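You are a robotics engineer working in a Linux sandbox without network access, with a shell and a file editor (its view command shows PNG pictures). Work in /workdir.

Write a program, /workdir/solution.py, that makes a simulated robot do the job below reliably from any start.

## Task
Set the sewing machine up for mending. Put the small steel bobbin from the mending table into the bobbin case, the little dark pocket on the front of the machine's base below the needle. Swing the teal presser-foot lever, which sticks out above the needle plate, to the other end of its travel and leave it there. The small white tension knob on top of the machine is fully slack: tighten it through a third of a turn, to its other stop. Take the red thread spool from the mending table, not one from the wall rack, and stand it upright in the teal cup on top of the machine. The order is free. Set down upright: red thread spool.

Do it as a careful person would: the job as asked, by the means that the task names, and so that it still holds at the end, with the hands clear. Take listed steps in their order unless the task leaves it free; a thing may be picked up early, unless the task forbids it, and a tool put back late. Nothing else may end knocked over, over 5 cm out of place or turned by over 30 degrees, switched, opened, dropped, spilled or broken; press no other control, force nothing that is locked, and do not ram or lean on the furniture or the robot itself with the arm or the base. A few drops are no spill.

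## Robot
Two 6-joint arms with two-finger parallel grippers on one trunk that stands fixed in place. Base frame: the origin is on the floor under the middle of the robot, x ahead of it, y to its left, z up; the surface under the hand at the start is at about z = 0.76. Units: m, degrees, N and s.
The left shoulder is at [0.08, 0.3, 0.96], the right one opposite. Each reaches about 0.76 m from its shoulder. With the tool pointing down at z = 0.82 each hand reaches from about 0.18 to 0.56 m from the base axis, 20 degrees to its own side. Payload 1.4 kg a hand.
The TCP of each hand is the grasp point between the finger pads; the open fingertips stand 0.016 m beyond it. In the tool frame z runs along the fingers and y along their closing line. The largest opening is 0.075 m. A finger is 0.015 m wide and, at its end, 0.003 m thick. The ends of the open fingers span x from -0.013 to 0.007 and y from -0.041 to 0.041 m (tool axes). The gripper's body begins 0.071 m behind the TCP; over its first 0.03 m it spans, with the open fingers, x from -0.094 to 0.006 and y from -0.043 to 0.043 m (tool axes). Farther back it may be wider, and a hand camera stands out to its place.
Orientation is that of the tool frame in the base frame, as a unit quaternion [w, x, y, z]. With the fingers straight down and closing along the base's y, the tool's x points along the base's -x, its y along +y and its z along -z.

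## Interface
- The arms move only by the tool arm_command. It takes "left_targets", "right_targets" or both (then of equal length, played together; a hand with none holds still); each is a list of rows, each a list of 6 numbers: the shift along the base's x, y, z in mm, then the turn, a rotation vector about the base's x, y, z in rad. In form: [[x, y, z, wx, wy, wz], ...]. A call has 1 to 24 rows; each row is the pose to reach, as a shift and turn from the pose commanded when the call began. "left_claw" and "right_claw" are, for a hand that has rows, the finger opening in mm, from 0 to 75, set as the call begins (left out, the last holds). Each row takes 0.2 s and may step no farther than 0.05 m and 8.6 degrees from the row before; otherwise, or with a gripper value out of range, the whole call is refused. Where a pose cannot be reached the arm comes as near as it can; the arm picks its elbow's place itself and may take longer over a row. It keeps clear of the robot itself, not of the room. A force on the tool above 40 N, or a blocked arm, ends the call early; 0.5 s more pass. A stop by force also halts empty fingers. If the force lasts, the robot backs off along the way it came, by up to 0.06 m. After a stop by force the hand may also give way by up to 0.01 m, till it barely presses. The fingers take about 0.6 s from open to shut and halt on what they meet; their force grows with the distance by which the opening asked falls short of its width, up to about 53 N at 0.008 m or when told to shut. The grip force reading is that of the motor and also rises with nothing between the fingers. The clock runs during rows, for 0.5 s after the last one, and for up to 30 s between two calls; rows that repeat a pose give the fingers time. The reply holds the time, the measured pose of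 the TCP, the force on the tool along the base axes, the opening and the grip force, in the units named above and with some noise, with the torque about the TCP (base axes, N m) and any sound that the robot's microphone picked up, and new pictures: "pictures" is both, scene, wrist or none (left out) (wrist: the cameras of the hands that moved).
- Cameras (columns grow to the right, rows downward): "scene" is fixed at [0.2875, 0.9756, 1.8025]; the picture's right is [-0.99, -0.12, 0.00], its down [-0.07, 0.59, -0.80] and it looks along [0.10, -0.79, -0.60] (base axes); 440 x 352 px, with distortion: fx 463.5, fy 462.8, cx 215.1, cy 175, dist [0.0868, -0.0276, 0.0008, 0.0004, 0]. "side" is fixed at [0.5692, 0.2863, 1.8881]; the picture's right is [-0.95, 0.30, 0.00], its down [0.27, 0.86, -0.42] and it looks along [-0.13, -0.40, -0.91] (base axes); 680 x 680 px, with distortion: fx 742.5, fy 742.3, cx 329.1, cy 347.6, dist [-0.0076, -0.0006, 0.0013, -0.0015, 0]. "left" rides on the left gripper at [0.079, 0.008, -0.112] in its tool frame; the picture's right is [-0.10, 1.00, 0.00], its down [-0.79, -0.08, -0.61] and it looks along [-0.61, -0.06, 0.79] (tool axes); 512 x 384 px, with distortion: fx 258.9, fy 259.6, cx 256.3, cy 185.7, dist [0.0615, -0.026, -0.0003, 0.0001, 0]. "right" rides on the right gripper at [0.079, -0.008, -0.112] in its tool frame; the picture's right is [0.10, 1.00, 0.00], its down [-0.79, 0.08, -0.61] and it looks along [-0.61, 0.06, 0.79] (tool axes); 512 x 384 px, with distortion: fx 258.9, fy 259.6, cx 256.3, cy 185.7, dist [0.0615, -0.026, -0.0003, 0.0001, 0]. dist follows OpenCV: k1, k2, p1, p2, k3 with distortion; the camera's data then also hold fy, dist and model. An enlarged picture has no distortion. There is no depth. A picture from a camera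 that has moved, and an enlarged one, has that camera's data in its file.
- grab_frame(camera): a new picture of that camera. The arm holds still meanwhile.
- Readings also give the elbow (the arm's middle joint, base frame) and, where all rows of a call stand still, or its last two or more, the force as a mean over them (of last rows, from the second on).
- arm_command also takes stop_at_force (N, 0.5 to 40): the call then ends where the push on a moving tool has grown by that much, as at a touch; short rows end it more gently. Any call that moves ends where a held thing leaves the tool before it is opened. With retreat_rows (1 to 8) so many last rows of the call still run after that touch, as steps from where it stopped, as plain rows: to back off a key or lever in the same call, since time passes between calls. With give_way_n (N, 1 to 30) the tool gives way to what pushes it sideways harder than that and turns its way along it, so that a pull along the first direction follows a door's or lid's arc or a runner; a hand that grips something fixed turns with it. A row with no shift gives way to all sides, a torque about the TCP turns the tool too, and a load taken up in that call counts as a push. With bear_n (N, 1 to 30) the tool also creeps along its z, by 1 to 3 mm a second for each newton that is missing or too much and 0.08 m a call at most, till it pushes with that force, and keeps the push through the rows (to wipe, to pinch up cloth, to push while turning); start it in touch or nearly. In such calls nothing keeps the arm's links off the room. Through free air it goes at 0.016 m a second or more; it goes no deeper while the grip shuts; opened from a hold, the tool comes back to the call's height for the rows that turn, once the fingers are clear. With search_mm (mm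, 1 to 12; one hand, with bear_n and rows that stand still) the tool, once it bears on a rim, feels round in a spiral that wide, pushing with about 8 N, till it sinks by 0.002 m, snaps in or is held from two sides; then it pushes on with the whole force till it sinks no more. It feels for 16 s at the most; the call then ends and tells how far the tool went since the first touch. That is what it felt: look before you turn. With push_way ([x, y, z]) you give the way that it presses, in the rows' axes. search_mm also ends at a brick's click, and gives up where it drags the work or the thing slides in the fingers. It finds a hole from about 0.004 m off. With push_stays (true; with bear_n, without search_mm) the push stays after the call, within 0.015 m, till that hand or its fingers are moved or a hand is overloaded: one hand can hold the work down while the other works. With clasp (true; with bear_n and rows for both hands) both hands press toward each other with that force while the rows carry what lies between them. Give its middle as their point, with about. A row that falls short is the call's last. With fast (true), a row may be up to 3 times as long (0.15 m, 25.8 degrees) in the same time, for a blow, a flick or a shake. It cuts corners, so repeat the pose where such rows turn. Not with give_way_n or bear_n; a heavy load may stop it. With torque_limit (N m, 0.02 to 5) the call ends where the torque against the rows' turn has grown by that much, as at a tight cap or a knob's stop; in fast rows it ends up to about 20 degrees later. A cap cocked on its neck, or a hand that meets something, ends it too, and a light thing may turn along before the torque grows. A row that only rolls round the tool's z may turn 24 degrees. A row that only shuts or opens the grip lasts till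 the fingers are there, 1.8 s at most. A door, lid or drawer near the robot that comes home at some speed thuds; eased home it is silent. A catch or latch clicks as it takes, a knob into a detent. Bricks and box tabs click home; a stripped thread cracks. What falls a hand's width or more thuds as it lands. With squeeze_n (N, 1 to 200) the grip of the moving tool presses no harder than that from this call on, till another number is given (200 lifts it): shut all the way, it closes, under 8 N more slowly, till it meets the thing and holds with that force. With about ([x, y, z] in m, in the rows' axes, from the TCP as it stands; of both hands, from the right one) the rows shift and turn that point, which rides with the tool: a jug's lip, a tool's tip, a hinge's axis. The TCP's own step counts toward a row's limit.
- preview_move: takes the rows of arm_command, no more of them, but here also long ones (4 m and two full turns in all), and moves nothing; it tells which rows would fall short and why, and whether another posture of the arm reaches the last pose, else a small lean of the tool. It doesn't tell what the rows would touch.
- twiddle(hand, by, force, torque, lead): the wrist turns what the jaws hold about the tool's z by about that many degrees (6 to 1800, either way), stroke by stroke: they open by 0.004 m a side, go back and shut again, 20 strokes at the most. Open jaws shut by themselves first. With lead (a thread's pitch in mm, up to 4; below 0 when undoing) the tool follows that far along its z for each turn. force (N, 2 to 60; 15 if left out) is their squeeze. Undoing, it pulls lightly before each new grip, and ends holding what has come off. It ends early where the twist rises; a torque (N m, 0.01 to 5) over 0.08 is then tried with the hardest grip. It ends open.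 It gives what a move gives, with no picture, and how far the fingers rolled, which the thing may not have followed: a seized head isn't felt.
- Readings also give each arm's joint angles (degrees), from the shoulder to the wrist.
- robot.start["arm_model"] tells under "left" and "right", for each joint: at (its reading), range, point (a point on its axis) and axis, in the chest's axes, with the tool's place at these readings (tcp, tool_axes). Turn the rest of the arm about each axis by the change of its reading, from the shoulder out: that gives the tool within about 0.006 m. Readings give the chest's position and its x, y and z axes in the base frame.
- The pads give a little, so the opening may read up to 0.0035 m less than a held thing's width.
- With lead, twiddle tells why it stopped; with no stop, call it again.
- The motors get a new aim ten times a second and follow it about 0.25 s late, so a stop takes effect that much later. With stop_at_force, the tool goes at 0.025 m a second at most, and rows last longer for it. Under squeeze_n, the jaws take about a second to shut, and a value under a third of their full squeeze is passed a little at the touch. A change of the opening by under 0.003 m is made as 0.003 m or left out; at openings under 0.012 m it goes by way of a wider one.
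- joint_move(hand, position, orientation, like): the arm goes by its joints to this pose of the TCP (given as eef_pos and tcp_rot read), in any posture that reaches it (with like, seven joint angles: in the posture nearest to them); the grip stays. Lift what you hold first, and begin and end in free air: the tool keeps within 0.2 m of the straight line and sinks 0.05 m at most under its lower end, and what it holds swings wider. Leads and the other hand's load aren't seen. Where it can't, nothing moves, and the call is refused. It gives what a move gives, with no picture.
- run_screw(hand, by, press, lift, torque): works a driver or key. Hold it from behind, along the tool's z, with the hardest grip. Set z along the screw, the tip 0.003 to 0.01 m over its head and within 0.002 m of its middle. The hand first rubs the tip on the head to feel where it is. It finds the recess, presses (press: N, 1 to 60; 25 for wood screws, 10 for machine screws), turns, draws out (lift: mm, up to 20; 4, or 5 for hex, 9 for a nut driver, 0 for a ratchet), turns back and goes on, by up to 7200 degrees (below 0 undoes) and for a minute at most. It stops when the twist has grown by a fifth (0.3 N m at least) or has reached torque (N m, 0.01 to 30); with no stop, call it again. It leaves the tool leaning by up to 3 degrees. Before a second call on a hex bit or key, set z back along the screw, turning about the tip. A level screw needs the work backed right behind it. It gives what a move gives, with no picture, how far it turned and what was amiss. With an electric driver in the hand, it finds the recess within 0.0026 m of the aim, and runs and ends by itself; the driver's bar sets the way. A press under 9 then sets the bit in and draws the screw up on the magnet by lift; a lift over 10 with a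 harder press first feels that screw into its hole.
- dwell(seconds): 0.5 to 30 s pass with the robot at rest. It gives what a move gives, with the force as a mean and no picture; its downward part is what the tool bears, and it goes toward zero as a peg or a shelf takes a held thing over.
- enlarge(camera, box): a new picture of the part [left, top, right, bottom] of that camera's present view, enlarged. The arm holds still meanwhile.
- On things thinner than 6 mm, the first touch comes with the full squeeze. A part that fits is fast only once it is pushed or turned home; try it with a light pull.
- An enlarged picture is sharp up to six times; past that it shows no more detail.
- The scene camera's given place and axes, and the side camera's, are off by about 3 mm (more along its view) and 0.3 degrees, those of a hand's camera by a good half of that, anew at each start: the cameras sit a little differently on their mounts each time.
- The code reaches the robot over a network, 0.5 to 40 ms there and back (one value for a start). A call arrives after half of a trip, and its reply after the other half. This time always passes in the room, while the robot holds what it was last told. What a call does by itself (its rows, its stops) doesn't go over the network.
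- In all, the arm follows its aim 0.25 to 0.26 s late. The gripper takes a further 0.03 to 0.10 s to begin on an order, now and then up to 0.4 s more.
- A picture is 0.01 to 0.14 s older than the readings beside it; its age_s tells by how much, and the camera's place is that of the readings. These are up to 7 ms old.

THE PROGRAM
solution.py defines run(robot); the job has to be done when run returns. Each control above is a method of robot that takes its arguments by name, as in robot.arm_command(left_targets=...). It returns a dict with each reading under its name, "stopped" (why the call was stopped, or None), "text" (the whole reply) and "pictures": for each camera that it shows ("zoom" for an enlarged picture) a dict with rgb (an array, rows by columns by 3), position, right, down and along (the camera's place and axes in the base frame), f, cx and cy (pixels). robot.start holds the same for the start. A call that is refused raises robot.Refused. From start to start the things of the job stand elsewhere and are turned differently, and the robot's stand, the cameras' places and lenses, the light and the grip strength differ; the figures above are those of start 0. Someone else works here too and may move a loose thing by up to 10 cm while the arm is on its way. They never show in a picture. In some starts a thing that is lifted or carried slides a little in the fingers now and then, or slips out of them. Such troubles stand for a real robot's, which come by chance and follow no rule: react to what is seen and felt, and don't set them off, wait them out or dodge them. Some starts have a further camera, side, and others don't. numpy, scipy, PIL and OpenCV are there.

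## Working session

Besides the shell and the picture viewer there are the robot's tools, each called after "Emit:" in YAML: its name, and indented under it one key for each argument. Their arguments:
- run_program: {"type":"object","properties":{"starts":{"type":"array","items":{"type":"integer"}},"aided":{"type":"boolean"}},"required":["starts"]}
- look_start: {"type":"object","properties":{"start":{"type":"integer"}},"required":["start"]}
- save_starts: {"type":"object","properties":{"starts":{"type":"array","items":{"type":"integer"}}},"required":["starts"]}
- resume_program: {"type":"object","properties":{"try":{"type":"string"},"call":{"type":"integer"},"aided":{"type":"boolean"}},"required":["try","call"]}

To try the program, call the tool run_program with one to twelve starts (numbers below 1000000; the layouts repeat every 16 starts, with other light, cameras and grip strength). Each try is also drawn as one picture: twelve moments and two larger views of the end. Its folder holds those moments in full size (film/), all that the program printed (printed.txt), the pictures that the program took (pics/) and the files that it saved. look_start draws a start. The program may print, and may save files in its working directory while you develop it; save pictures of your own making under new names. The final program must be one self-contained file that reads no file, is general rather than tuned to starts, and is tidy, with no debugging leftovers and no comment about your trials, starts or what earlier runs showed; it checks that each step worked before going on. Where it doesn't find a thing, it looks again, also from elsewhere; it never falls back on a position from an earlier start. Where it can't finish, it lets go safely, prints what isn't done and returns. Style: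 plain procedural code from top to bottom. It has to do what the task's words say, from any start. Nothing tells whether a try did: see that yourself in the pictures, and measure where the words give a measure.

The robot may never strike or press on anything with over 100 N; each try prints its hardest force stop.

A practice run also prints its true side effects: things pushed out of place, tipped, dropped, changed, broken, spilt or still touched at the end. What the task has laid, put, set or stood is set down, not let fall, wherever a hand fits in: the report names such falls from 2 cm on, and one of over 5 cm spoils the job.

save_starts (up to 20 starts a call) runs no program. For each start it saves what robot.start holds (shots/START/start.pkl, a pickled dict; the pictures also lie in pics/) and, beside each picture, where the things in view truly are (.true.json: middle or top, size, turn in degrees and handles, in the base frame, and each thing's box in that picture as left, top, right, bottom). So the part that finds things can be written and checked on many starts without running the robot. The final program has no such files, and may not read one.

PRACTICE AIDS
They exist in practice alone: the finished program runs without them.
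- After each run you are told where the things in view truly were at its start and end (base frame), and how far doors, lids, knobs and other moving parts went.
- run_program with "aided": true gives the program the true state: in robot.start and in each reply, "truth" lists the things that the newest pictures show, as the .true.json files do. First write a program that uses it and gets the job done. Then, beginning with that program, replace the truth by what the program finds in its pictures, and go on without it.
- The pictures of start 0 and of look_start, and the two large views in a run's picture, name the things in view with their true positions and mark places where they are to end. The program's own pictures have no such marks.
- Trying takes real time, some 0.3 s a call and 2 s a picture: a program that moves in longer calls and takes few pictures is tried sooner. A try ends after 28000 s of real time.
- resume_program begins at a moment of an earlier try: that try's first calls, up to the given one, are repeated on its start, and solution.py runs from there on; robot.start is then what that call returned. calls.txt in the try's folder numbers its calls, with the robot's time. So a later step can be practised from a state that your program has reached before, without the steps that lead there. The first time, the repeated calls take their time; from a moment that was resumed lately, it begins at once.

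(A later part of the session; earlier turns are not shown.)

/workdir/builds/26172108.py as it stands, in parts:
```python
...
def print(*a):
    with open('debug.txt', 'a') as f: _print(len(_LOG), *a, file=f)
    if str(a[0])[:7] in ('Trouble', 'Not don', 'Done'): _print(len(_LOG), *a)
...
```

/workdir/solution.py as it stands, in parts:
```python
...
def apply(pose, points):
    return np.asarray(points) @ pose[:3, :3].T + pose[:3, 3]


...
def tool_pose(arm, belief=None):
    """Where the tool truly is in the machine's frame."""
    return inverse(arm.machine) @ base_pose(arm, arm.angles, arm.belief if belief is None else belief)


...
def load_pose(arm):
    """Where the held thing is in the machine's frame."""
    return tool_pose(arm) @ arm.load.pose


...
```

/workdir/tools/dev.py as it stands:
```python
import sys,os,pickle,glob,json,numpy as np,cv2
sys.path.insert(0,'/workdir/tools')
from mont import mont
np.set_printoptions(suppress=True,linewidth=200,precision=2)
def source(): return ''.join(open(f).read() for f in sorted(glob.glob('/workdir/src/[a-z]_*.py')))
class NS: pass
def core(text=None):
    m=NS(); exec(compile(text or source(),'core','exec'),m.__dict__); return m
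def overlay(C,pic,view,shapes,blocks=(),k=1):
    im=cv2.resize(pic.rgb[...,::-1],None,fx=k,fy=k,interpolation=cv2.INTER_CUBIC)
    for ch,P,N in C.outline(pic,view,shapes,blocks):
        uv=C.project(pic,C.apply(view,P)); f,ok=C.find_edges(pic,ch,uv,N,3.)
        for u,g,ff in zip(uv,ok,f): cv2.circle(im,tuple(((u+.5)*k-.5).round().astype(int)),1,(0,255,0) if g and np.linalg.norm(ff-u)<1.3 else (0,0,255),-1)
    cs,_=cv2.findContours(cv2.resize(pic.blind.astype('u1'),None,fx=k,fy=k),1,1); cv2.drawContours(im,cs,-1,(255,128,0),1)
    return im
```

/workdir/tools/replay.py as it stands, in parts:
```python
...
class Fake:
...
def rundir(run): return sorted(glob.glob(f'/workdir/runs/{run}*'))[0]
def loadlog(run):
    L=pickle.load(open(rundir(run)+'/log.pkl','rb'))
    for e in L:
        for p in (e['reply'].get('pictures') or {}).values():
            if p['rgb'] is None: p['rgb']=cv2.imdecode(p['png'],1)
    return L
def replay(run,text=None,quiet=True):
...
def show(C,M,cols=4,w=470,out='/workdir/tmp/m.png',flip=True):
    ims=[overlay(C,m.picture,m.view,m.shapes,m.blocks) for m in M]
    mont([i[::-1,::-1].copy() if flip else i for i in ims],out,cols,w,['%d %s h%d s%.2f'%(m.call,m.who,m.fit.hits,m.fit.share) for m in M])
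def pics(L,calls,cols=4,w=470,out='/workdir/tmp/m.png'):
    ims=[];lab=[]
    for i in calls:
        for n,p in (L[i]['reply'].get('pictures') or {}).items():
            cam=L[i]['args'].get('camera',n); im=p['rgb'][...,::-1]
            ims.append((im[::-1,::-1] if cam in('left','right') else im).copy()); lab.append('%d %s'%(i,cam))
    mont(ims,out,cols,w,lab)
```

```bash
cd /workdir && for s in 2 12 ; do echo == $s; awk '$1>=55' runs/020_start$s/debug.txt | grep -v 'candidate.* 0\.[0-5][0-9]*$' | grep -v 'load fit' | grep -v seated.\\[ | cut -c1-200 | awk '!($2=="candidate" && $1==p) {print} {p=$1}' | head -90; done
```

```text
== 2
60    gripped foot [-108.9  -94.7  -34. ] est-true [ 1.1 -1.7 -0.1] tilt 0 0 gap 0.0192
64    lifted foot [-109.3  -92.2  -14.6] est-true [ 1.8 -0.2  0.3] tilt 1 1 gap 0.0192
66 laying [-233.   249.5    0. ] 14
72 laid (array([-234.8,  252. ,   14.6]), 90, 9.0)
72 Trouble: laid down
81   candidate side bobbin True [-234.   250.1   98.8] 79 0.83
86   candidate scene bobbin True [-233.2  249.5   96.6] 57 0.76
89   obstacles [-262. -108.   55.] [-190. -292.   55.] [-200. -250.   55.] [-188. -292.   55.] [-198. -250.   55.]
89   grasp True 12 (np.float64(0.026857107677586277), np.float64(-80.54420914103642), -15)
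93   track bobbin [-232.7  248.8   98.2] 114 0.73 0.4
96   track bobbin [-232.9  247.    98. ] 153 0.78 1.1
99   track bobbin [-232.4  247.9   98.2] 179 0.86 0.4
105    gripped foot [-128.3  107.7  -25. ] est-true [ 0.6 -1.1 -0. ] tilt 90 90 gap 0.0196
109    lifted foot [-130.6  109.2   -6. ] est-true [ 1.4 -1.6 -0.1] tilt 90 90 gap 0.0196
110 Trouble: the bobbin sits askew in the fingers
115   grasp False 23 (0.024, np.float64(-39.53943238140431), np.float64(48.0))
115   put down (-0.27, np.float64(0.22301329119593089), 0) -39.53943238140431 48.0 27.170541534944764
121    table foot [-167.6   79.7  -29.4] est-true [ 2.5 -4.1 -0.2] tilt 27 27 gap 0.0196
136   candidate scene bobbin False [-274.2  230.1    0. ] 64 0.79
139   obstacles [-262. -108.   55.] [-190. -292.   55.] [-200. -250.   55.] [-188. -292.   55.] [-198. -250.   55.]
139   grasp False 21 (0.0235, np.float64(-43.887087632158895), 48)
143   track bobbin [-274.5  230.8   -0. ] 182 0.86 0.5
146   track bobbin [-274.4  230.5   -0. ] 179 0.85 0.4
149   track bobbin [-276.   231.4   -0. ] 140 0.69 1.4
151    gripped foot [-170.8   85.7  -34. ] est-true [-5.8  4.7 -0.2] tilt 0 2 gap 0.0166
155    lifted foot [-163.2   79.5  -11.2] est-true [ 0.9 -0.5 -0.4] tilt 1 2 gap 0.0166
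160    near foot [-78.8   4.3  37.1] est-true [ 0.2 -0.5 -0.1] tilt 2 2 gap 0.0166
164    near foot [-49.2   1.5  39.8] est-true [ 1.8 -0.2 -0.4] tilt 2 2 gap 0.0166
168    hover foot [ 0.4 -0.7 28.3] est-true [1.4 0.5 0.1] tilt 2 2 gap 0.0166
172    hover foot [-0.4  0.  17.3] est-true [1.6 0.2 0.2] tilt 2 2 gap 0.0166
174 miss 89.53380719472169
186 seated False (array([-104.8,  145. ,   48.6]), 90, 178.0)
200 Trouble: the left arm was stopped: stopped in row 1 (left hand): the force on the tool passed its limit at 40 N (the readings are from after the stop); the commanded pose is now the measured one
247   obstacles [-262. -108.   55.] [-200. -250.   55.] [-188. -294.   55.] [-262. -108.   55.] [-200. -250.   55.] [-260. -110.   55.] [-188. -294.   55.] [-360.  178.   55.] [-262. -108.   55.] [-20
247   grasp False 0 []
247 Trouble: the hand cannot get at the bobbin
292   obstacles [-262. -108.   55.] [-190. -292.   55.] [-188. -292.   55.] [-198. -252.   55.] [-262. -108.   55.] [-190. -292.   55.] [-260. -110.   55.] [-360.  178.   55.] [-188. -292.   55.] [-19
292   grasp True 0 []
292 Trouble: the hand cannot get at the bobbin
347 seated False (array([-104.8,  145. ,   48.6]), 90, 178.0)
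362    gripped foot [0.7 8.2 4.6] est-true [-2.3  1.2  1.4] tilt 0 86 gap 0.0148
363 Trouble: the bobbin did not lie flat in its case
368   grasp False 23 (0.023, np.float64(-49.53943238140431), np.float64(47.72059421085201))
368   put down (-0.27, np.float64(0.22301329119593089), 0) -49.53943238140431 47.72059421085201 2.7765834457235945
374    table foot [-160.2   71.2  -24.2] est-true [ 0.4 -1.9  6.7] tilt 4 90 gap 0.0107
383   candidate left bobbin True [-263.2  218.6   35.2] 47 0.65
390   candidate scene bobbin True [-264.1  219.7   37.3] 48 0.65
396   candidate left bobbin True [-264.2  219.8   39. ] 65 0.64
401   candidate side bobbin True [-265.3  220.1   39.3] 61 0.65
406   candidate scene bobbin True [-264.1  219.7   37. ] 50 0.68
412   candidate left bobbin True [-263.9  219.8   39. ] 76 0.67
416   candidate side bobbin True [-265.3  220.2   38.9] 62 0.66
421   candidate scene bobbin True [-264.1  219.7   37.2] 47 0.64
424   obstacles [-262. -108.   55.] [-190. -292.   55.] [-200. -250.   55.] [-188. -292.   55.] [-198. -250.   55.] [-262. -108.   55.] [-190. -292.   55.] [-200. -250.   55.] [-260. -110.   55.] [-18
424   grasp True 12 (np.float64(0.026665642788124718), np.float64(37.18343757152604), -15)
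428   track bobbin [-265.4  219.1   39.4] 105 0.65 0.4
431   track bobbin [-265.8  218.5   39.4] 134 0.68 0.5
434   track bobbin [-265.8  219.1   39.2] 171 0.83 0.8
442    gripped foot [-166.8   71.4  -25. ] est-true [-2.2 -1.1 -1. ] tilt 90 88 gap 0.02
446    lifted foot [-165.1   73.    -3.6] est-true [-0.5 -0.5 -0.7] tilt 91 88 gap 0.02
447 Trouble: the bobbin sits askew in the fingers
452   grasp False 23 (0.024, np.float64(-39.53943238140431), np.float64(48.0))
452   put down (-0.27, np.float64(0.22301329119593089), 0) -39.53943238140431 48.0 28.204942208062214
458    table foot [-168.5   79.1  -28.9] est-true [ 2.6 -2.6  0.2] tilt 28 151 gap 0.02
469   lever [34.4  0.3  0.2 -0.1] 40 0.91
474 Not done: bobbin
== 12
58    gripped foot [-132.8  -30.5  -34. ] est-true [-1.8  0.5 -0.2] tilt 0 1 gap 0.0171
62    lifted foot [-134.1  -28.9  -15.3] est-true [-0.1  0.1  0.5] tilt 1 1 gap 0.0171
64 laying [-231.5  245.8    0. ] 0
70 laid (array([-231.1,  252.6,    8.7]), 90, 149.0)
70 Trouble: laid down
77   candidate left bobbin True [-232.5  250.9   58.5] 80 0.69
84   candidate scene bobbin True [-231.9  249.7   57.7] 51 0.69
100   candidate scene bobbin True [-232.   249.8   57.8] 49 0.66
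106   candidate left bobbin True [-232.8  251.5   59.2] 73 0.71
111   candidate side bobbin True [-233.6  249.7   59. ] 70 0.71
122   candidate left bobbin True [-232.5  250.7   58.7] 88 0.75
131   candidate scene bobbin True [-231.9  249.7   58. ] 49 0.66
134   obstacles [-260. -142.   55.] [-256. -148.   55.] [-184. -298.   55.] [-196. -256.   55.] [-260. -142.   55.] [-190. -292.   55.] [-202. -250.   55.] [-260. -142.   55.] [-260. -142.   55.] [-25
134   grasp True 12 (np.float64(0.026664798007472075), np.float64(59.03077288541865), -15)
138   track bobbin [-233.9  251.    59.1] 120 0.76 0.4
141   track bobbin [-235.   251.1   59.1] 150 0.79 0.6
144   track bobbin [-235.   251.2   59. ] 169 0.82 0.8
149    gripped foot [-134.1  100.8  -25. ] est-true [-1.1 -0.2  0. ] tilt 90 90 gap 0.0199
153    lifted foot [-137.4  100.4   -7.2] est-true [-2.4 -0.6 -1.2] tilt 90 90 gap 0.0199
154 Trouble: the bobbin sits askew in the fingers
159   grasp False 24 (np.float64(0.023704583587518424), np.float64(-39.171147486479285), np.float64(48.0))
159   put down (-0.27, np.float64(0.12163225975157602), 0) -39.171147486479285 48.0 27.439737130024014
165    table foot [-165.7  -23.   -28.8] est-true [ 0.3 -2.7  0.4] tilt 27 28 gap 0.0193
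174   candidate left bobbin False [-270.5  125.5    0. ] 96 0.91
176   obstacles [-260. -142.   55.] [-256. -148.   55.] [-184. -298.   55.] [-196. -256.   55.]
176   grasp False 23 (0.0235, np.float64(-43.67216985769565), 48)
180   track bobbin [-271.1  125.8    0. ] 178 0.88 0.2
183   track bobbin [-270.6  124.8    0. ] 179 0.87 0.5
186   track bobbin [-270.7  124.7    0. ] 200 0.99 1.6
190    gripped foot [-164.7  -20.3  -34. ] est-true [ 1.3 -0.3 -0.2] tilt 0 0 gap 0.0193
194    lifted foot [-165.8  -19.2  -15.2] est-true [ 1.2 -0.3 -0.3] tilt 0 1 gap 0.0193
199    near foot [-79.9   5.2  38.1] est-true [ 1.2 -0.9 -0.1] tilt 1 1 gap 0.0193
203    near foot [-50.    4.9  38.1] est-true [ 1.  -0.2 -0. ] tilt 1 1 gap 0.0193
207    hover foot [-0.7 -2.6 29.4] est-true [1.3 0.3 0.2] tilt 1 1 gap 0.0193
211    hover foot [ 0.1  0.  16. ] est-true [ 1.1 -0.1 -0.2] tilt 1 1 gap 0.0193
214 miss 243.34762492260234
226 seated False (array([-104.1,  149.6,   43.7]), 74, 118.0)
241    gripped foot [ 1.1 18.8  5. ] est-true [ 0.1 15.8  1.9] tilt 0 90 gap 0.0
241 Trouble: the bobbin is not between the fingers
314 seated False (array([-102.1,  150.6,   42.7]), 90, 151.0)
324    gripped foot [0.2 2.4 5. ] est-true [0.2 0.4 1.8] tilt 0 90 gap 0.0
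324 Trouble: the bobbin is not between the fingers
371   candidate scene bobbin True [-328.  -373.4  188.2] 44 0.62
386   obstacles [-260. -142.   55.] [-256. -148.   55.] [-184. -298.   55.] [-196. -256.   55.] [-260. -142.   55.] [-190. -292.   55.] [-204. -250.   55.] [-114. -324.   55.] [-260. -142.   55.] [-26
386   grasp True 0 []
386 Trouble: the hand cannot get at the bobbin
448   obstacles [-260. -142.   55.] [-256. -148.   55.] [-184. -298.   55.] [-196. -256.   55.] [-260. -142.   55.] [-190. -292.   55.] [-204. -250.   55.] [-114. -328.   55.] [-260. -142.   55.] [-26
448   grasp True 2 (np.float64(0.010615188381882804), np.float64(38.78376410220328), 30)
452   track bobbin [-79.5 484.9 128.4] 94 0.56 0.8
455   track bobbin [-78.7 484.6 128.7] 109 0.51 0.4
458   track bobbin [-79.  484.5 128.3] 115 0.52 0.4
464    gripped foot [ 29.7 333.9 -25. ] est-true [ 26.1 336.4 -34. ] tilt 90 90 gap 0.0
464 Trouble: the bobbin is not between the fingers
536 seated False (array([-103.1,  149.6,   42.7]), 90, 139.0)
547    gripped foot [0.1 0.9 5. ] est-true [ 3.1 -1.1  1.9] tilt 0 90 gap 0.0
547 Trouble: the bobbin is not between the fingers
556   lever [34.2  0.2  0.2 -0.2] 40 0.93
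561 Not done: bobbin
```

View /workdir/runs/020_start2/film.png

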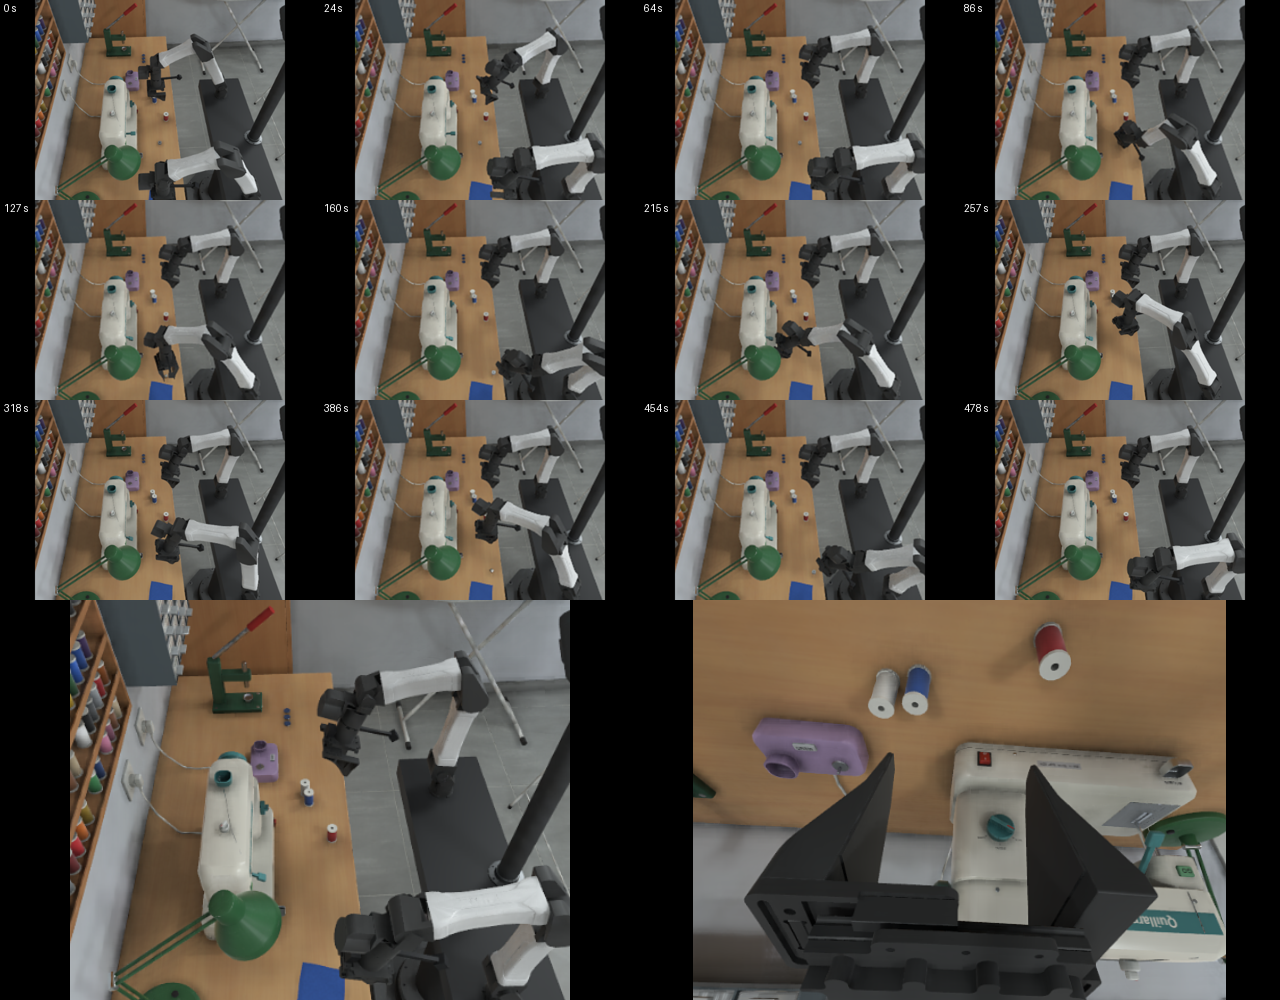

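```bash
cd /workdir/tools && python3 - <<'E'
from replay import *
L=loadlog('020_start2')
for i in range(184,204):
    c=L[i]; r=c['reply']
    if c['name']=='arm_command': print(i,np.array(c['args']['left_targets'][-1]).round(3),r['left_eef_pos'],r['left_force'],r['left_finger_gap'],r['left_joint angles'],(r['stopped'] or '')[:30])
    else: print(i,c['name'],c['args'])
pics(L,[177,178,188,189,191,192],cols=3,w=500)
E
```

```text
184 enlarge {'camera': 'left', 'box': [206, 62, 308, 139]}
185 grab_frame {'camera': 'left'}
186 [0. 0. 0. 0. 0. 0.] [0.4333, 0.0522, 0.8874] [1.9, -1.5, -1.1] 0.0448 [39.8, 16.7, 0.0, 117.7, 1.9, 113.1, 23.6] 
187 [107.82  -8.76 -40.03   0.    -0.01  -0.01] [0.5387, 0.0435, 0.8541] [-4.5, 1.8, 1.0] 0.0448 [32.2, 37.0, 0.0, 96.1, 0.4, 107.8, 17.6] 
188 grab_frame {'camera': 'left'}
189 enlarge {'camera': 'left', 'box': [157, 1, 351, 146]}
190 [ -1.42   4.26 -20.59   0.01   0.     0.01] [0.5399, 0.0452, 0.8408] [-0.1, -1.3, 4.5] 0.0448 [32.1, 38.6, 0.0, 97.0, -2.3, 108.1, 17.1] 
191 grab_frame {'camera': 'left'}
192 enlarge {'camera': 'left', 'box': [152, 22, 350, 169]}
193 [-2.13  0.05 -9.72 -0.03  0.03 -0.01] [0.5402, 0.045, 0.8398] [-4.9, -1.2, 9.0] 0.0448 [32.1, 38.7, 0.0, 97.2, -2.7, 107.8, 17.1] 
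194 [ 0.63  3.85 -4.22 -0.01  0.01  0.01] [0.5403, 0.0453, 0.8396] [-4.6, -1.7, 9.5] 0.0448 [32.0, 38.7, 0.0, 97.3, -2.8, 107.6, 17.1] 
195 [ 0.68  0.35  0.33 -0.01 -0.    0.  ] [0.5403, 0.0454, 0.8397] [-5.3, -1.5, 8.7] 0.0448 [31.9, 38.5, 0.0, 97.6, -3.3, 107.6, 17.2] 
196 [-0.48  0.11 -0.21 -0.   -0.    0.  ] [0.5402, 0.0455, 0.8396] [-8.4, -0.4, 8.6] 0.0448 [31.9, 38.4, 0.0, 98.2, -4.2, 107.4, 17.3] 
197 [-0.58  0.3  -0.19 -0.   -0.    0.  ] [0.5402, 0.0455, 0.8398] [-6.4, -0.6, 9.0] 0.0448 [31.9, 38.2, 0.0, 98.6, -4.7, 107.3, 17.3] 
198 [-0.55  0.21 -0.05 -0.   -0.   -0.  ] [0.5401, 0.0455, 0.84] [-4.6, -2.1, 9.3] 0.0448 [31.8, 38.1, 0.0, 98.8, -4.9, 107.2, 17.5] 
199 [0. 0. 0. 0. 0. 0.] [0.5391, 0.0505, 0.8334] [2.5, -2.3, -0.6] 0.0248 [31.4, 38.7, 0.0, 99.0, -4.7, 107.2, 17.5] stopped in row 1 (left hand): 
200 [0. 0. 0. 0. 0. 0.] [0.5387, 0.0496, 0.8335] [0.7, 1.0, -1.4] 0.04 [31.5, 38.7, 0.0, 99.0, -4.6, 107.2, 17.5] 
201 [ 7.34 -5.49 55.07 -0.02 -0.04 -0.  ] [0.5451, 0.0461, 0.8832] [0.3, 0.7, -2.4] 0.04 [31.5, 34.0, 0.0, 95.2, 1.7, 107.2, 17.5] 
202 [-95.86  -5.31  -1.2    0.01  -0.    -0.01] [0.4507, 0.0394, 0.8884] [4.9, -2.9, -0.4] 0.04 [39.9, 19.6, 0.0, 115.5, -2.0, 113.5, 23.1] 
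203 [-47.55  -8.32 148.88   0.06   0.1   -0.38] [0.4063, 0.0316, 1.0373] [1.5, -1.5, -0.5] 0.04 [39.8, 5.9, 0.0, 94.4, 34.7, 97.3, 8.2] 
```

View /workdir/tmp/m.png

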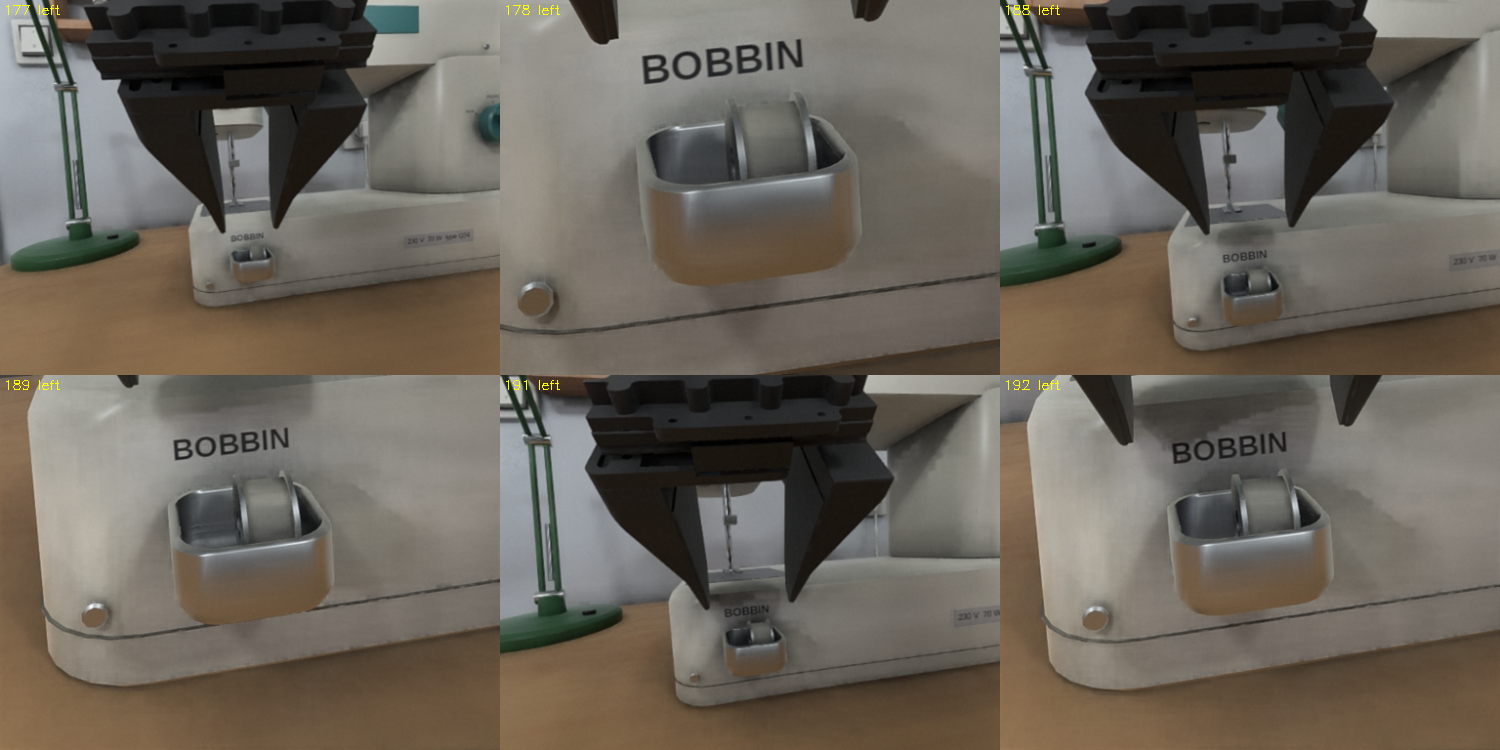

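```bash
cd /workdir/tools && cat > t38.py <<'E'
from replay import *
run=sys.argv[1]
L=loadlog(run); d=rundir(run)
f=d+'/solution.py'
text=open(f).read().split('import pickle, traceback')[0]
C=core(text); F=Fake(L); out=io.StringIO(); rows=[]
t0=C.take_readings
def tr(arm,reply):
    t0(arm,reply)
    if arm.side=='left' and F.i>15 and hasattr(arm,'command'):
        p=C.tool_pose(arm); tip=C.apply(p,C.TIP)
        if abs(tip[0]+0.105)<0.012 and abs(tip[1]-0.146)<0.02 and tip[2]<0.08:
            rows.append('%d tip %s tilt %.0f yaw %.0f F %s gap %.1f load %s'%(F.i,(tip*1000).round(1),np.degrees(np.arccos(-p[2,2])),np.degrees(np.arctan2(p[1,2],p[0,2])),reply['left_force'],arm.gap*1000,arm.load and (C.load_pose(arm)[:3,3]*1000).round(1)))
C.take_readings=tr
with contextlib.redirect_stdout(out):
    try: C.run(F)
    except End as e: print('END',e)
print(run); print('\n'.join(rows[:int(sys.argv[2]) if len(sys.argv)>2 else 99]))
E
timeout 300 python3 t38.py 020_start2 20; for r in 015_start9 015_start3 015_start10 014_start0 014_start1; do timeout 100 python3 t38.py $r; done
```

```text
020_start2
164 tip [-114.   146.8   67.4] tilt 48 yaw -5 F [-3.5, 1.9, 0.8] gap 16.6 load [-105.4  146.7   61.3]
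168 tip [-114.4  146.8   57.2] tilt 48 yaw -5 F [0.6, -1.3, 2.1] gap 16.6 load [-105.5  146.2   51.1]
172 tip [-113.7  153.2   53.2] tilt 48 yaw -5 F [3.0, -4.0, -2.1] gap 16.6 load [-104.7  152.8   46.9]
173 tip [-113.8  153.1   55.6] tilt 48 yaw -5 F [1.3, -0.6, -2.3] gap 16.6 load [-104.7  152.7   49.3]
174 tip [-112.3  153.1   58.3] tilt 48 yaw -4 F [1.7, -1.1, -1.5] gap 26.6 load [-103.2  152.8   52.1]
187 tip [-101.1  145.5   71.9] tilt 48 yaw -5 F [-4.5, 1.8, 1.0] gap 44.8 load None
190 tip [-99.7 145.7  59.9] tilt 48 yaw -5 F [-0.1, -1.3, 4.5] gap 44.8 load None
193 tip [-99.3 145.2  59.3] tilt 48 yaw -5 F [-4.9, -1.2, 9.0] gap 44.8 load None
194 tip [-99.2 145.5  59. ] tilt 48 yaw -6 F [-4.6, -1.7, 9.5] gap 44.8 load None
195 tip [-99.2 145.7  59. ] tilt 48 yaw -6 F [-5.3, -1.5, 8.7] gap 44.8 load None
196 tip [-99.2 145.8  58.8] tilt 49 yaw -6 F [-8.4, -0.4, 8.6] gap 44.8 load None
197 tip [-99.1 145.8  58.9] tilt 49 yaw -6 F [-6.4, -0.6, 9.0] gap 44.8 load None
198 tip [-99.2 145.7  59.1] tilt 49 yaw -6 F [-4.6, -2.1, 9.3] gap 44.8 load None
199 tip [-100.4  151.    52.5] tilt 48 yaw -5 F [2.5, -2.3, -0.6] gap 24.8 load None
200 tip [-100.8  150.1   52.6] tilt 48 yaw -6 F [0.7, 1.0, -1.4] gap 40.0 load None
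348 tip [-100.5  145.4   71.3] tilt 48 yaw -6 F [-4.4, 2.2, 1.5] gap 44.8 load None
351 tip [-100.9  145.    59.9] tilt 48 yaw -5 F [-5.2, 2.1, 5.1] gap 44.8 load None
354 tip [-100.5  144.5   59.4] tilt 48 yaw -6 F [-7.7, 1.6, 7.6] gap 44.8 load None
355 tip [-100.3  144.9   59.2] tilt 48 yaw -6 F [-5.4, -2.9, 10.6] gap 44.8 load None
356 tip [-100.6  145.1   59.3] tilt 49 yaw -7 F [-9.1, 0.1, 9.2] gap 44.8 load NoneTraceback (most recent call last):
  File "/workdir/tools/t38.py", line 16, in <module>
    try: C.run(F)
         ~~~~~^^^
  File "core", line 1096, in run
  File "core", line 1072, in attempt
  File "core", line 1051, in place_bobbin
  File "core", line 585, in move
  File "core", line 553, in follow
  File "core", line 532, in play
  File "/workdir/tools/t38.py", line 13, in tr
    rows.append('%d tip %s tilt %.0f yaw %.0f F %s gap %.1f load %s'%(F.i,(tip*1000).round(1),np.degrees(np.arccos(-p[2,2])),np.degrees(np.arctan2(p[1,2],p[0,2])),reply['left_force'],arm.gap*1000,arm.load and (C.load_pose(arm)[:3,3]*1000).round(1)))
                                                                                                                                                                                                                  ^^^^^^^^^^^
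AttributeError: 'NS' object has no attribute 'load_pose'. Did you mean: 'hand_pose'?
Traceback (most recent call last):
  File "/workdir/tools/t38.py", line 16, in <module>
    try: C.run(F)
         ~~~~~^^^
  File "core", line 1096, in run
  File "core", line 1072, in attempt
  File "core", line 1051, in place_bobbin
  File "core", line 585, in move
  File "core", line 553, in follow
  File "core", line 532, in play
  File "/workdir/tools/t38.py", line 13, in tr
    rows.append('%d tip %s tilt %.0f yaw %.0f F %s gap %.1f load %s'%(F.i,(tip*1000).round(1),np.degrees(np.arccos(-p[2,2])),np.degrees(np.arctan2(p[1,2],p[0,2])),reply['left_force'],arm.gap*1000,arm.load and (C.load_pose(arm)[:3,3]*1000).round(1)))
                                                                                                                                                                                                                  ^^^^^^^^^^^
AttributeError: 'NS' object has no attribute 'load_pose'. Did you mean: 'hand_pose'?
Traceback (most recent call last):
  File "/workdir/tools/t38.py", line 16, in <module>
    try: C.run(F)
         ~~~~~^^^
  File "core", line 1096, in run
  File "core", line 1072, in attempt
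  File "core", line 1051, in place_bobbin
  File "core", line 585, in move
  File "core", line 553, in follow
  File "core", line 532, in play
  File "/workdir/tools/t38.py", line 13, in tr
    rows.append('%d tip %s tilt %.0f yaw %.0f F %s gap %.1f load %s'%(F.i,(tip*1000).round(1),np.degrees(np.arccos(-p[2,2])),np.degrees(np.arctan2(p[1,2],p[0,2])),reply['left_force'],arm.gap*1000,arm.load and (C.load_pose(arm)[:3,3]*1000).round(1)))
                                                                                                                                                                                                                  ^^^^^^^^^^^
AttributeError: 'NS' object has no attribute 'load_pose'. Did you mean: 'hand_pose'?
Traceback (most recent call last):
  File "/workdir/tools/t38.py", line 16, in <module>
    try: C.run(F)
         ~~~~~^^^
  File "core", line 1093, in run
  File "core", line 1069, in attempt
  File "core", line 1047, in place_bobbin
  File "core", line 582, in move
  File "core", line 550, in follow
  File "core", line 529, in play
  File "/workdir/tools/t38.py", line 13, in tr
    rows.append('%d tip %s tilt %.0f yaw %.0f F %s gap %.1f load %s'%(F.i,(tip*1000).round(1),np.degrees(np.arccos(-p[2,2])),np.degrees(np.arctan2(p[1,2],p[0,2])),reply['left_force'],arm.gap*1000,arm.load and (C.load_pose(arm)[:3,3]*1000).round(1)))
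                                                                                                                                                                                                                  ^^^^^^^^^^^
AttributeError: 'NS' object has no attribute 'load_pose'. Did you mean: 'hand_pose'?
Traceback (most recent call last):
  File "/workdir/tools/t38.py", line 16, in <module>
    try: C.run(F)
         ~~~~~^^^
  File "core", line 1093, in run
  File "core", line 1069, in attempt
  File "core", line 1047, in place_bobbin
  File "core", line 582, in move
  File "core", line 550, in follow
  File "core", line 529, in play
  File "/workdir/tools/t38.py", line 13, in tr
    rows.append('%d tip %s tilt %.0f yaw %.0f F %s gap %.1f load %s'%(F.i,(tip*1000).round(1),np.degrees(np.arccos(-p[2,2])),np.degrees(np.arctan2(p[1,2],p[0,2])),reply['left_force'],arm.gap*1000,arm.load and (C.load_pose(arm)[:3,3]*1000).round(1)))
                                                                                                                                                                                                                  ^^^^^^^^^^^
AttributeError: 'NS' object has no attribute 'load_pose'. Did you mean: 'hand_pose'?
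```

```bash
cd /workdir/tools && sed -i 's/C.load_pose(arm)\[/(p@arm.load.pose)[/' t38.py && for r in 015_start9 015_start3 015_start10 015_start11 015_start12 015_start14 015_start15 014_start0 014_start1; do timeout 100 python3 t38.py $r 2>&1 | tail -7; done
```

```text
015_start9
150 tip [-109.7  147.4   65.5] tilt 48 yaw -5 F [-4.0, 1.7, 0.5] gap 17.0 load [-104.4  147.1   61.7]
154 tip [-110.4  146.3   56.1] tilt 48 yaw -5 F [-0.1, -0.1, 1.6] gap 17.0 load [-105.2  146.1   52.3]
158 tip [-112.1  147.3   46.4] tilt 48 yaw -5 F [-3.7, 1.6, 2.3] gap 17.0 load [-106.9  147.4   42.7]
162 tip [-111.3  147.9   47. ] tilt 48 yaw -5 F [-2.9, 1.1, 1.2] gap 27.0 load [-106.   147.6   42.8]
189 tip [-107.6  146.6   54.3] tilt 48 yaw -5 F [-3.8, 2.3, 2.3] gap 17.2 load [-105.6  146.7   50.2]
190 tip [-105.2  146.    57.1] tilt 48 yaw -5 F [1.8, -0.8, -0.4] gap 17.2 load [-103.2  146.2   53.1]
191 tip [-107.7  146.3   55.1] tilt 48 yaw -5 F [2.4, -0.4, -1.1] gap 17.2 load [-105.7  146.5   51.1]
192 tip [-107.4  146.    55.5] tilt 48 yaw -5 F [1.2, 0.5, -1.8] gap 17.2 load [-105.4  146.2   51.5]
194 tip [-106.1  146.3   47.5] tilt 48 yaw -5 F [-1.0, -0.7, 1.8] gap 17.2 load [-104.1  146.5   43.4]
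198 tip [-105.9  145.    47.8] tilt 48 yaw -5 F [1.1, -0.4, 1.1] gap 26.9 load [-103.7  145.    43.7]
199 tip [-111.2  145.5   65.9] tilt 48 yaw -6 F [4.1, -1.3, -1.6] gap 26.9 load None
164 tip [-101.9  147.    57.9] tilt 48 yaw -5 F [-0.1, -0.1, 0.7] gap 19.2 load [-104.6  147.3   51. ]
165 tip [-103.6  145.6   57.7] tilt 48 yaw -5 F [-1.8, 1.4, 1.0] gap 19.2 load [-106.4  145.9   50.8]
166 tip [-103.3  146.1   57.8] tilt 48 yaw -5 F [-0.6, 0.2, 0.3] gap 19.2 load [-106.1  146.4   51. ]
167 tip [-102.2  145.    58.7] tilt 49 yaw -5 F [-1.4, 1.1, 0.4] gap 19.2 load [-104.8  145.4   51.8]
169 tip [-100.8  145.6   53.9] tilt 48 yaw -5 F [-1.9, 0.4, 1.5] gap 19.2 load [-103.5  145.9   47. ]
173 tip [-100.6  145.4   54.2] tilt 48 yaw -5 F [-2.0, 0.8, 2.4] gap 29.1 load [-103.1  145.7   47.6]
174 tip [-107.5  147.    69.6] tilt 48 yaw -5 F [3.1, -1.0, -1.5] gap 29.1 load None
178 tip [-109.2  146.    56.4] tilt 48 yaw -5 F [-0.7, -0.5, 1.1] gap 19.4 load [-106.1  146.    51.1]
179 tip [-106.9  146.1   58. ] tilt 48 yaw -5 F [0.2, 0.0, 2.3] gap 19.4 load [-103.7  146.    52.7]
180 tip [-111.   147.6   54.1] tilt 47 yaw -5 F [-0.4, 0.3, 0.7] gap 19.4 load [-107.9  147.6   48.7]
181 tip [-108.3  145.    56.9] tilt 48 yaw -5 F [-0.6, 0.5, -2.2] gap 19.4 load [-105.2  144.9   51.6]
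182 tip [-108.5  145.7   56.8] tilt 48 yaw -5 F [0.2, 0.4, -2.6] gap 19.4 load [-105.4  145.6   51.5]
184 tip [-108.   145.9   48.4] tilt 48 yaw -5 F [0.7, -0.2, 1.9] gap 19.4 load [-104.9  145.9   43.1]
188 tip [-108.4  146.6   46.9] tilt 48 yaw -5 F [-0.9, 0.7, 0.8] gap 29.4 load [-104.7  146.5   41.6]
183 tip [-102.6  144.2   60. ] tilt 49 yaw -5 F [-3.3, 2.2, 2.3] gap 17.1 load [-101.2  144.7   55.3]
186 tip [-105.3  144.9   57.2] tilt 48 yaw -5 F [-4.1, 1.0, 1.4] gap 17.1 load [-104.   145.7   52.1]
187 tip [-105.2  145.    57.2] tilt 48 yaw -5 F [-2.6, 1.9, 1.5] gap 17.1 load [-103.9  145.7   52.1]
188 tip [-106.5  145.7   56.8] tilt 47 yaw -4 F [-1.5, 1.3, 0.2] gap 17.1 load [-105.3  146.4   51.7]
190 tip [-107.5  145.2   47.5] tilt 48 yaw -5 F [0.4, 0.1, 1.5] gap 17.1 load [-106.2  146.    42.4]
194 tip [-107.1  144.7   47.9] tilt 48 yaw -5 F [0.2, -0.7, 1.4] gap 26.9 load [-105.9  145.3   42.8]
195 tip [-115.9  147.7   62.1] tilt 47 yaw -5 F [1.6, 0.7, -2.2] gap 26.9 load None
171 tip [-100.7  146.7   56.4] tilt 48 yaw -5 F [-1.5, 0.3, 1.7] gap 16.9 load [-103.5  146.7   52.5]
174 tip [-105.5  147.8   52.7] tilt 47 yaw -5 F [0.8, 0.0, 1.1] gap 16.9 load [-108.7  147.6   48.8]
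175 tip [-102.   146.7   54.6] tilt 48 yaw -5 F [-0.2, 0.3, 1.6] gap 16.9 load [-105.1  146.5   50.6]
176 tip [-102.1  145.9   55.5] tilt 48 yaw -5 F [2.2, -0.9, -0.6] gap 16.9 load [-105.2  145.7   51.5]
178 tip [-101.6  146.4   48.4] tilt 48 yaw -5 F [-0.5, -0.5, 1.7] gap 16.9 load [-104.7  146.2   44.4]
182 tip [-101.4  145.6   48.6] tilt 48 yaw -5 F [0.3, 0.1, 1.9] gap 27.0 load [-104.2  145.8   44.6]
183 tip [-108.3  147.2   63.7] tilt 47 yaw -5 F [3.2, -0.5, -2.0] gap 27.0 load None
170 tip [-107.   144.6   56.9] tilt 48 yaw -5 F [-0.1, -0.2, 2.1] gap 17.0 load [-105.5  144.9   52. ]
173 tip [-107.1  146.    54.3] tilt 48 yaw -5 F [-1.6, 0.5, 1.4] gap 17.0 load [-105.7  146.3   49.5]
174 tip [-105.2  145.8   57.1] tilt 48 yaw -5 F [2.7, -1.3, -1.1] gap 17.0 load [-103.8  146.1   52.3]
175 tip [-106.6  145.7   57.2] tilt 48 yaw -5 F [2.1, -0.4, -2.1] gap 17.0 load [-105.2  146.    52.3]
177 tip [-107.1  145.5   46.3] tilt 48 yaw -5 F [-1.3, 0.9, 1.3] gap 17.0 load [-105.7  145.8   41.4]
181 tip [-105.9  145.8   46.9] tilt 48 yaw -5 F [-0.4, 0.0, 2.2] gap 27.1 load [-104.6  146.    41.8]
182 tip [-110.9  146.7   63.9] tilt 47 yaw -5 F [4.2, -2.5, -1.1] gap 27.1 load None
164 tip [-111.2  148.5   68. ] tilt 48 yaw -5 F [-4.5, 1.8, 0.5] gap 16.8 load [-105.7  147.9   63.2]
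168 tip [-112.1  147.    53.3] tilt 48 yaw -5 F [-1.3, 0.8, 1.1] gap 16.8 load [-106.3  146.4   48.6]
171 tip [-110.1  147.7   55.9] tilt 48 yaw -5 F [1.5, -1.0, -0.8] gap 16.8 load [-104.2  147.2   51. ]
172 tip [-109.6  147.1   56.4] tilt 48 yaw -5 F [1.5, -0.5, -2.1] gap 16.8 load [-103.7  146.5   51.6]
174 tip [-108.7  144.5   50.6] tilt 49 yaw -5 F [-1.8, 1.6, 2.1] gap 16.8 load [-102.8  144.    45.8]
176 tip [-109.8  144.8   51.2] tilt 49 yaw -5 F [3.3, -1.8, 0.0] gap 16.8 load [-103.9  144.2   46.4]
178 tip [-111.9  145.4   49.3] tilt 48 yaw -6 F [3.7, -1.1, -1.3] gap 26.9 load [-105.9  144.8   44.5]
258 tip [-106.8  145.4   57.8] tilt 47 yaw -4 F [-2.3, 2.6, -0.3] gap 17.0 load [-104.7  146.5   50.8]
259 tip [-104.8  144.5   59.1] tilt 48 yaw -5 F [0.3, 0.3, 0.2] gap 17.0 load [-102.6  145.6   52.1]
260 tip [-106.4  145.9   58.1] tilt 48 yaw -4 F [-1.6, 0.7, 0.6] gap 17.0 load [-104.3  147.1   51. ]
262 tip [-105.5  144.9   53.8] tilt 48 yaw -6 F [0.5, -0.8, 2.0] gap 17.0 load [-103.3  146.    46.7]
264 tip [-109.1  144.9   48.4] tilt 48 yaw -5 F [0.6, -0.1, 2.2] gap 17.0 load [-106.9  146.    41.4]
266 tip [-109.1  145.2   48.1] tilt 48 yaw -5 F [-0.7, 1.4, 3.3] gap 27.0 load [-106.9  146.3   41.1]
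267 tip [-115.7  147.2   63.9] tilt 48 yaw -5 F [2.4, -0.9, -1.7] gap 27.0 load None
```

```bash
cd /workdir/tools && cat > t39.py <<'E'
from replay import *
C,L,M=replay(sys.argv[1],open(rundir(sys.argv[1])+'/solution.py').read().split('import pickle, traceback')[0])
lo,hi=int(sys.argv[2]),int(sys.argv[3])
sel=[m for m in M if lo<=m.call<=hi]
for m in sel: print(m.call,m.who,m.fit.hits,round(m.fit.share,2),round(m.fit.surprise,1))
show(C,sel[:12],cols=4,w=450)
E
timeout 500 python3 t39.py 020_start2 141 154
```

```text
141 find_machine 57 0.64 1.0
142 find_machine 0 0.0 0.0
142 track 182 0.86 0.5
144 find_machine 32 0.52 0.7
145 find_machine 0 0.0 0.0
145 track 179 0.85 0.4
147 find_machine 24 0.42 1.4
148 find_machine 76 0.84 2.2
148 track 140 0.69 1.4
152 find_machine 40 0.6 0.4
153 find_machine 42 0.75 1.6
153 fit_within 106 0.52 1.7
153 fit_within 162 0.84 2.4
```

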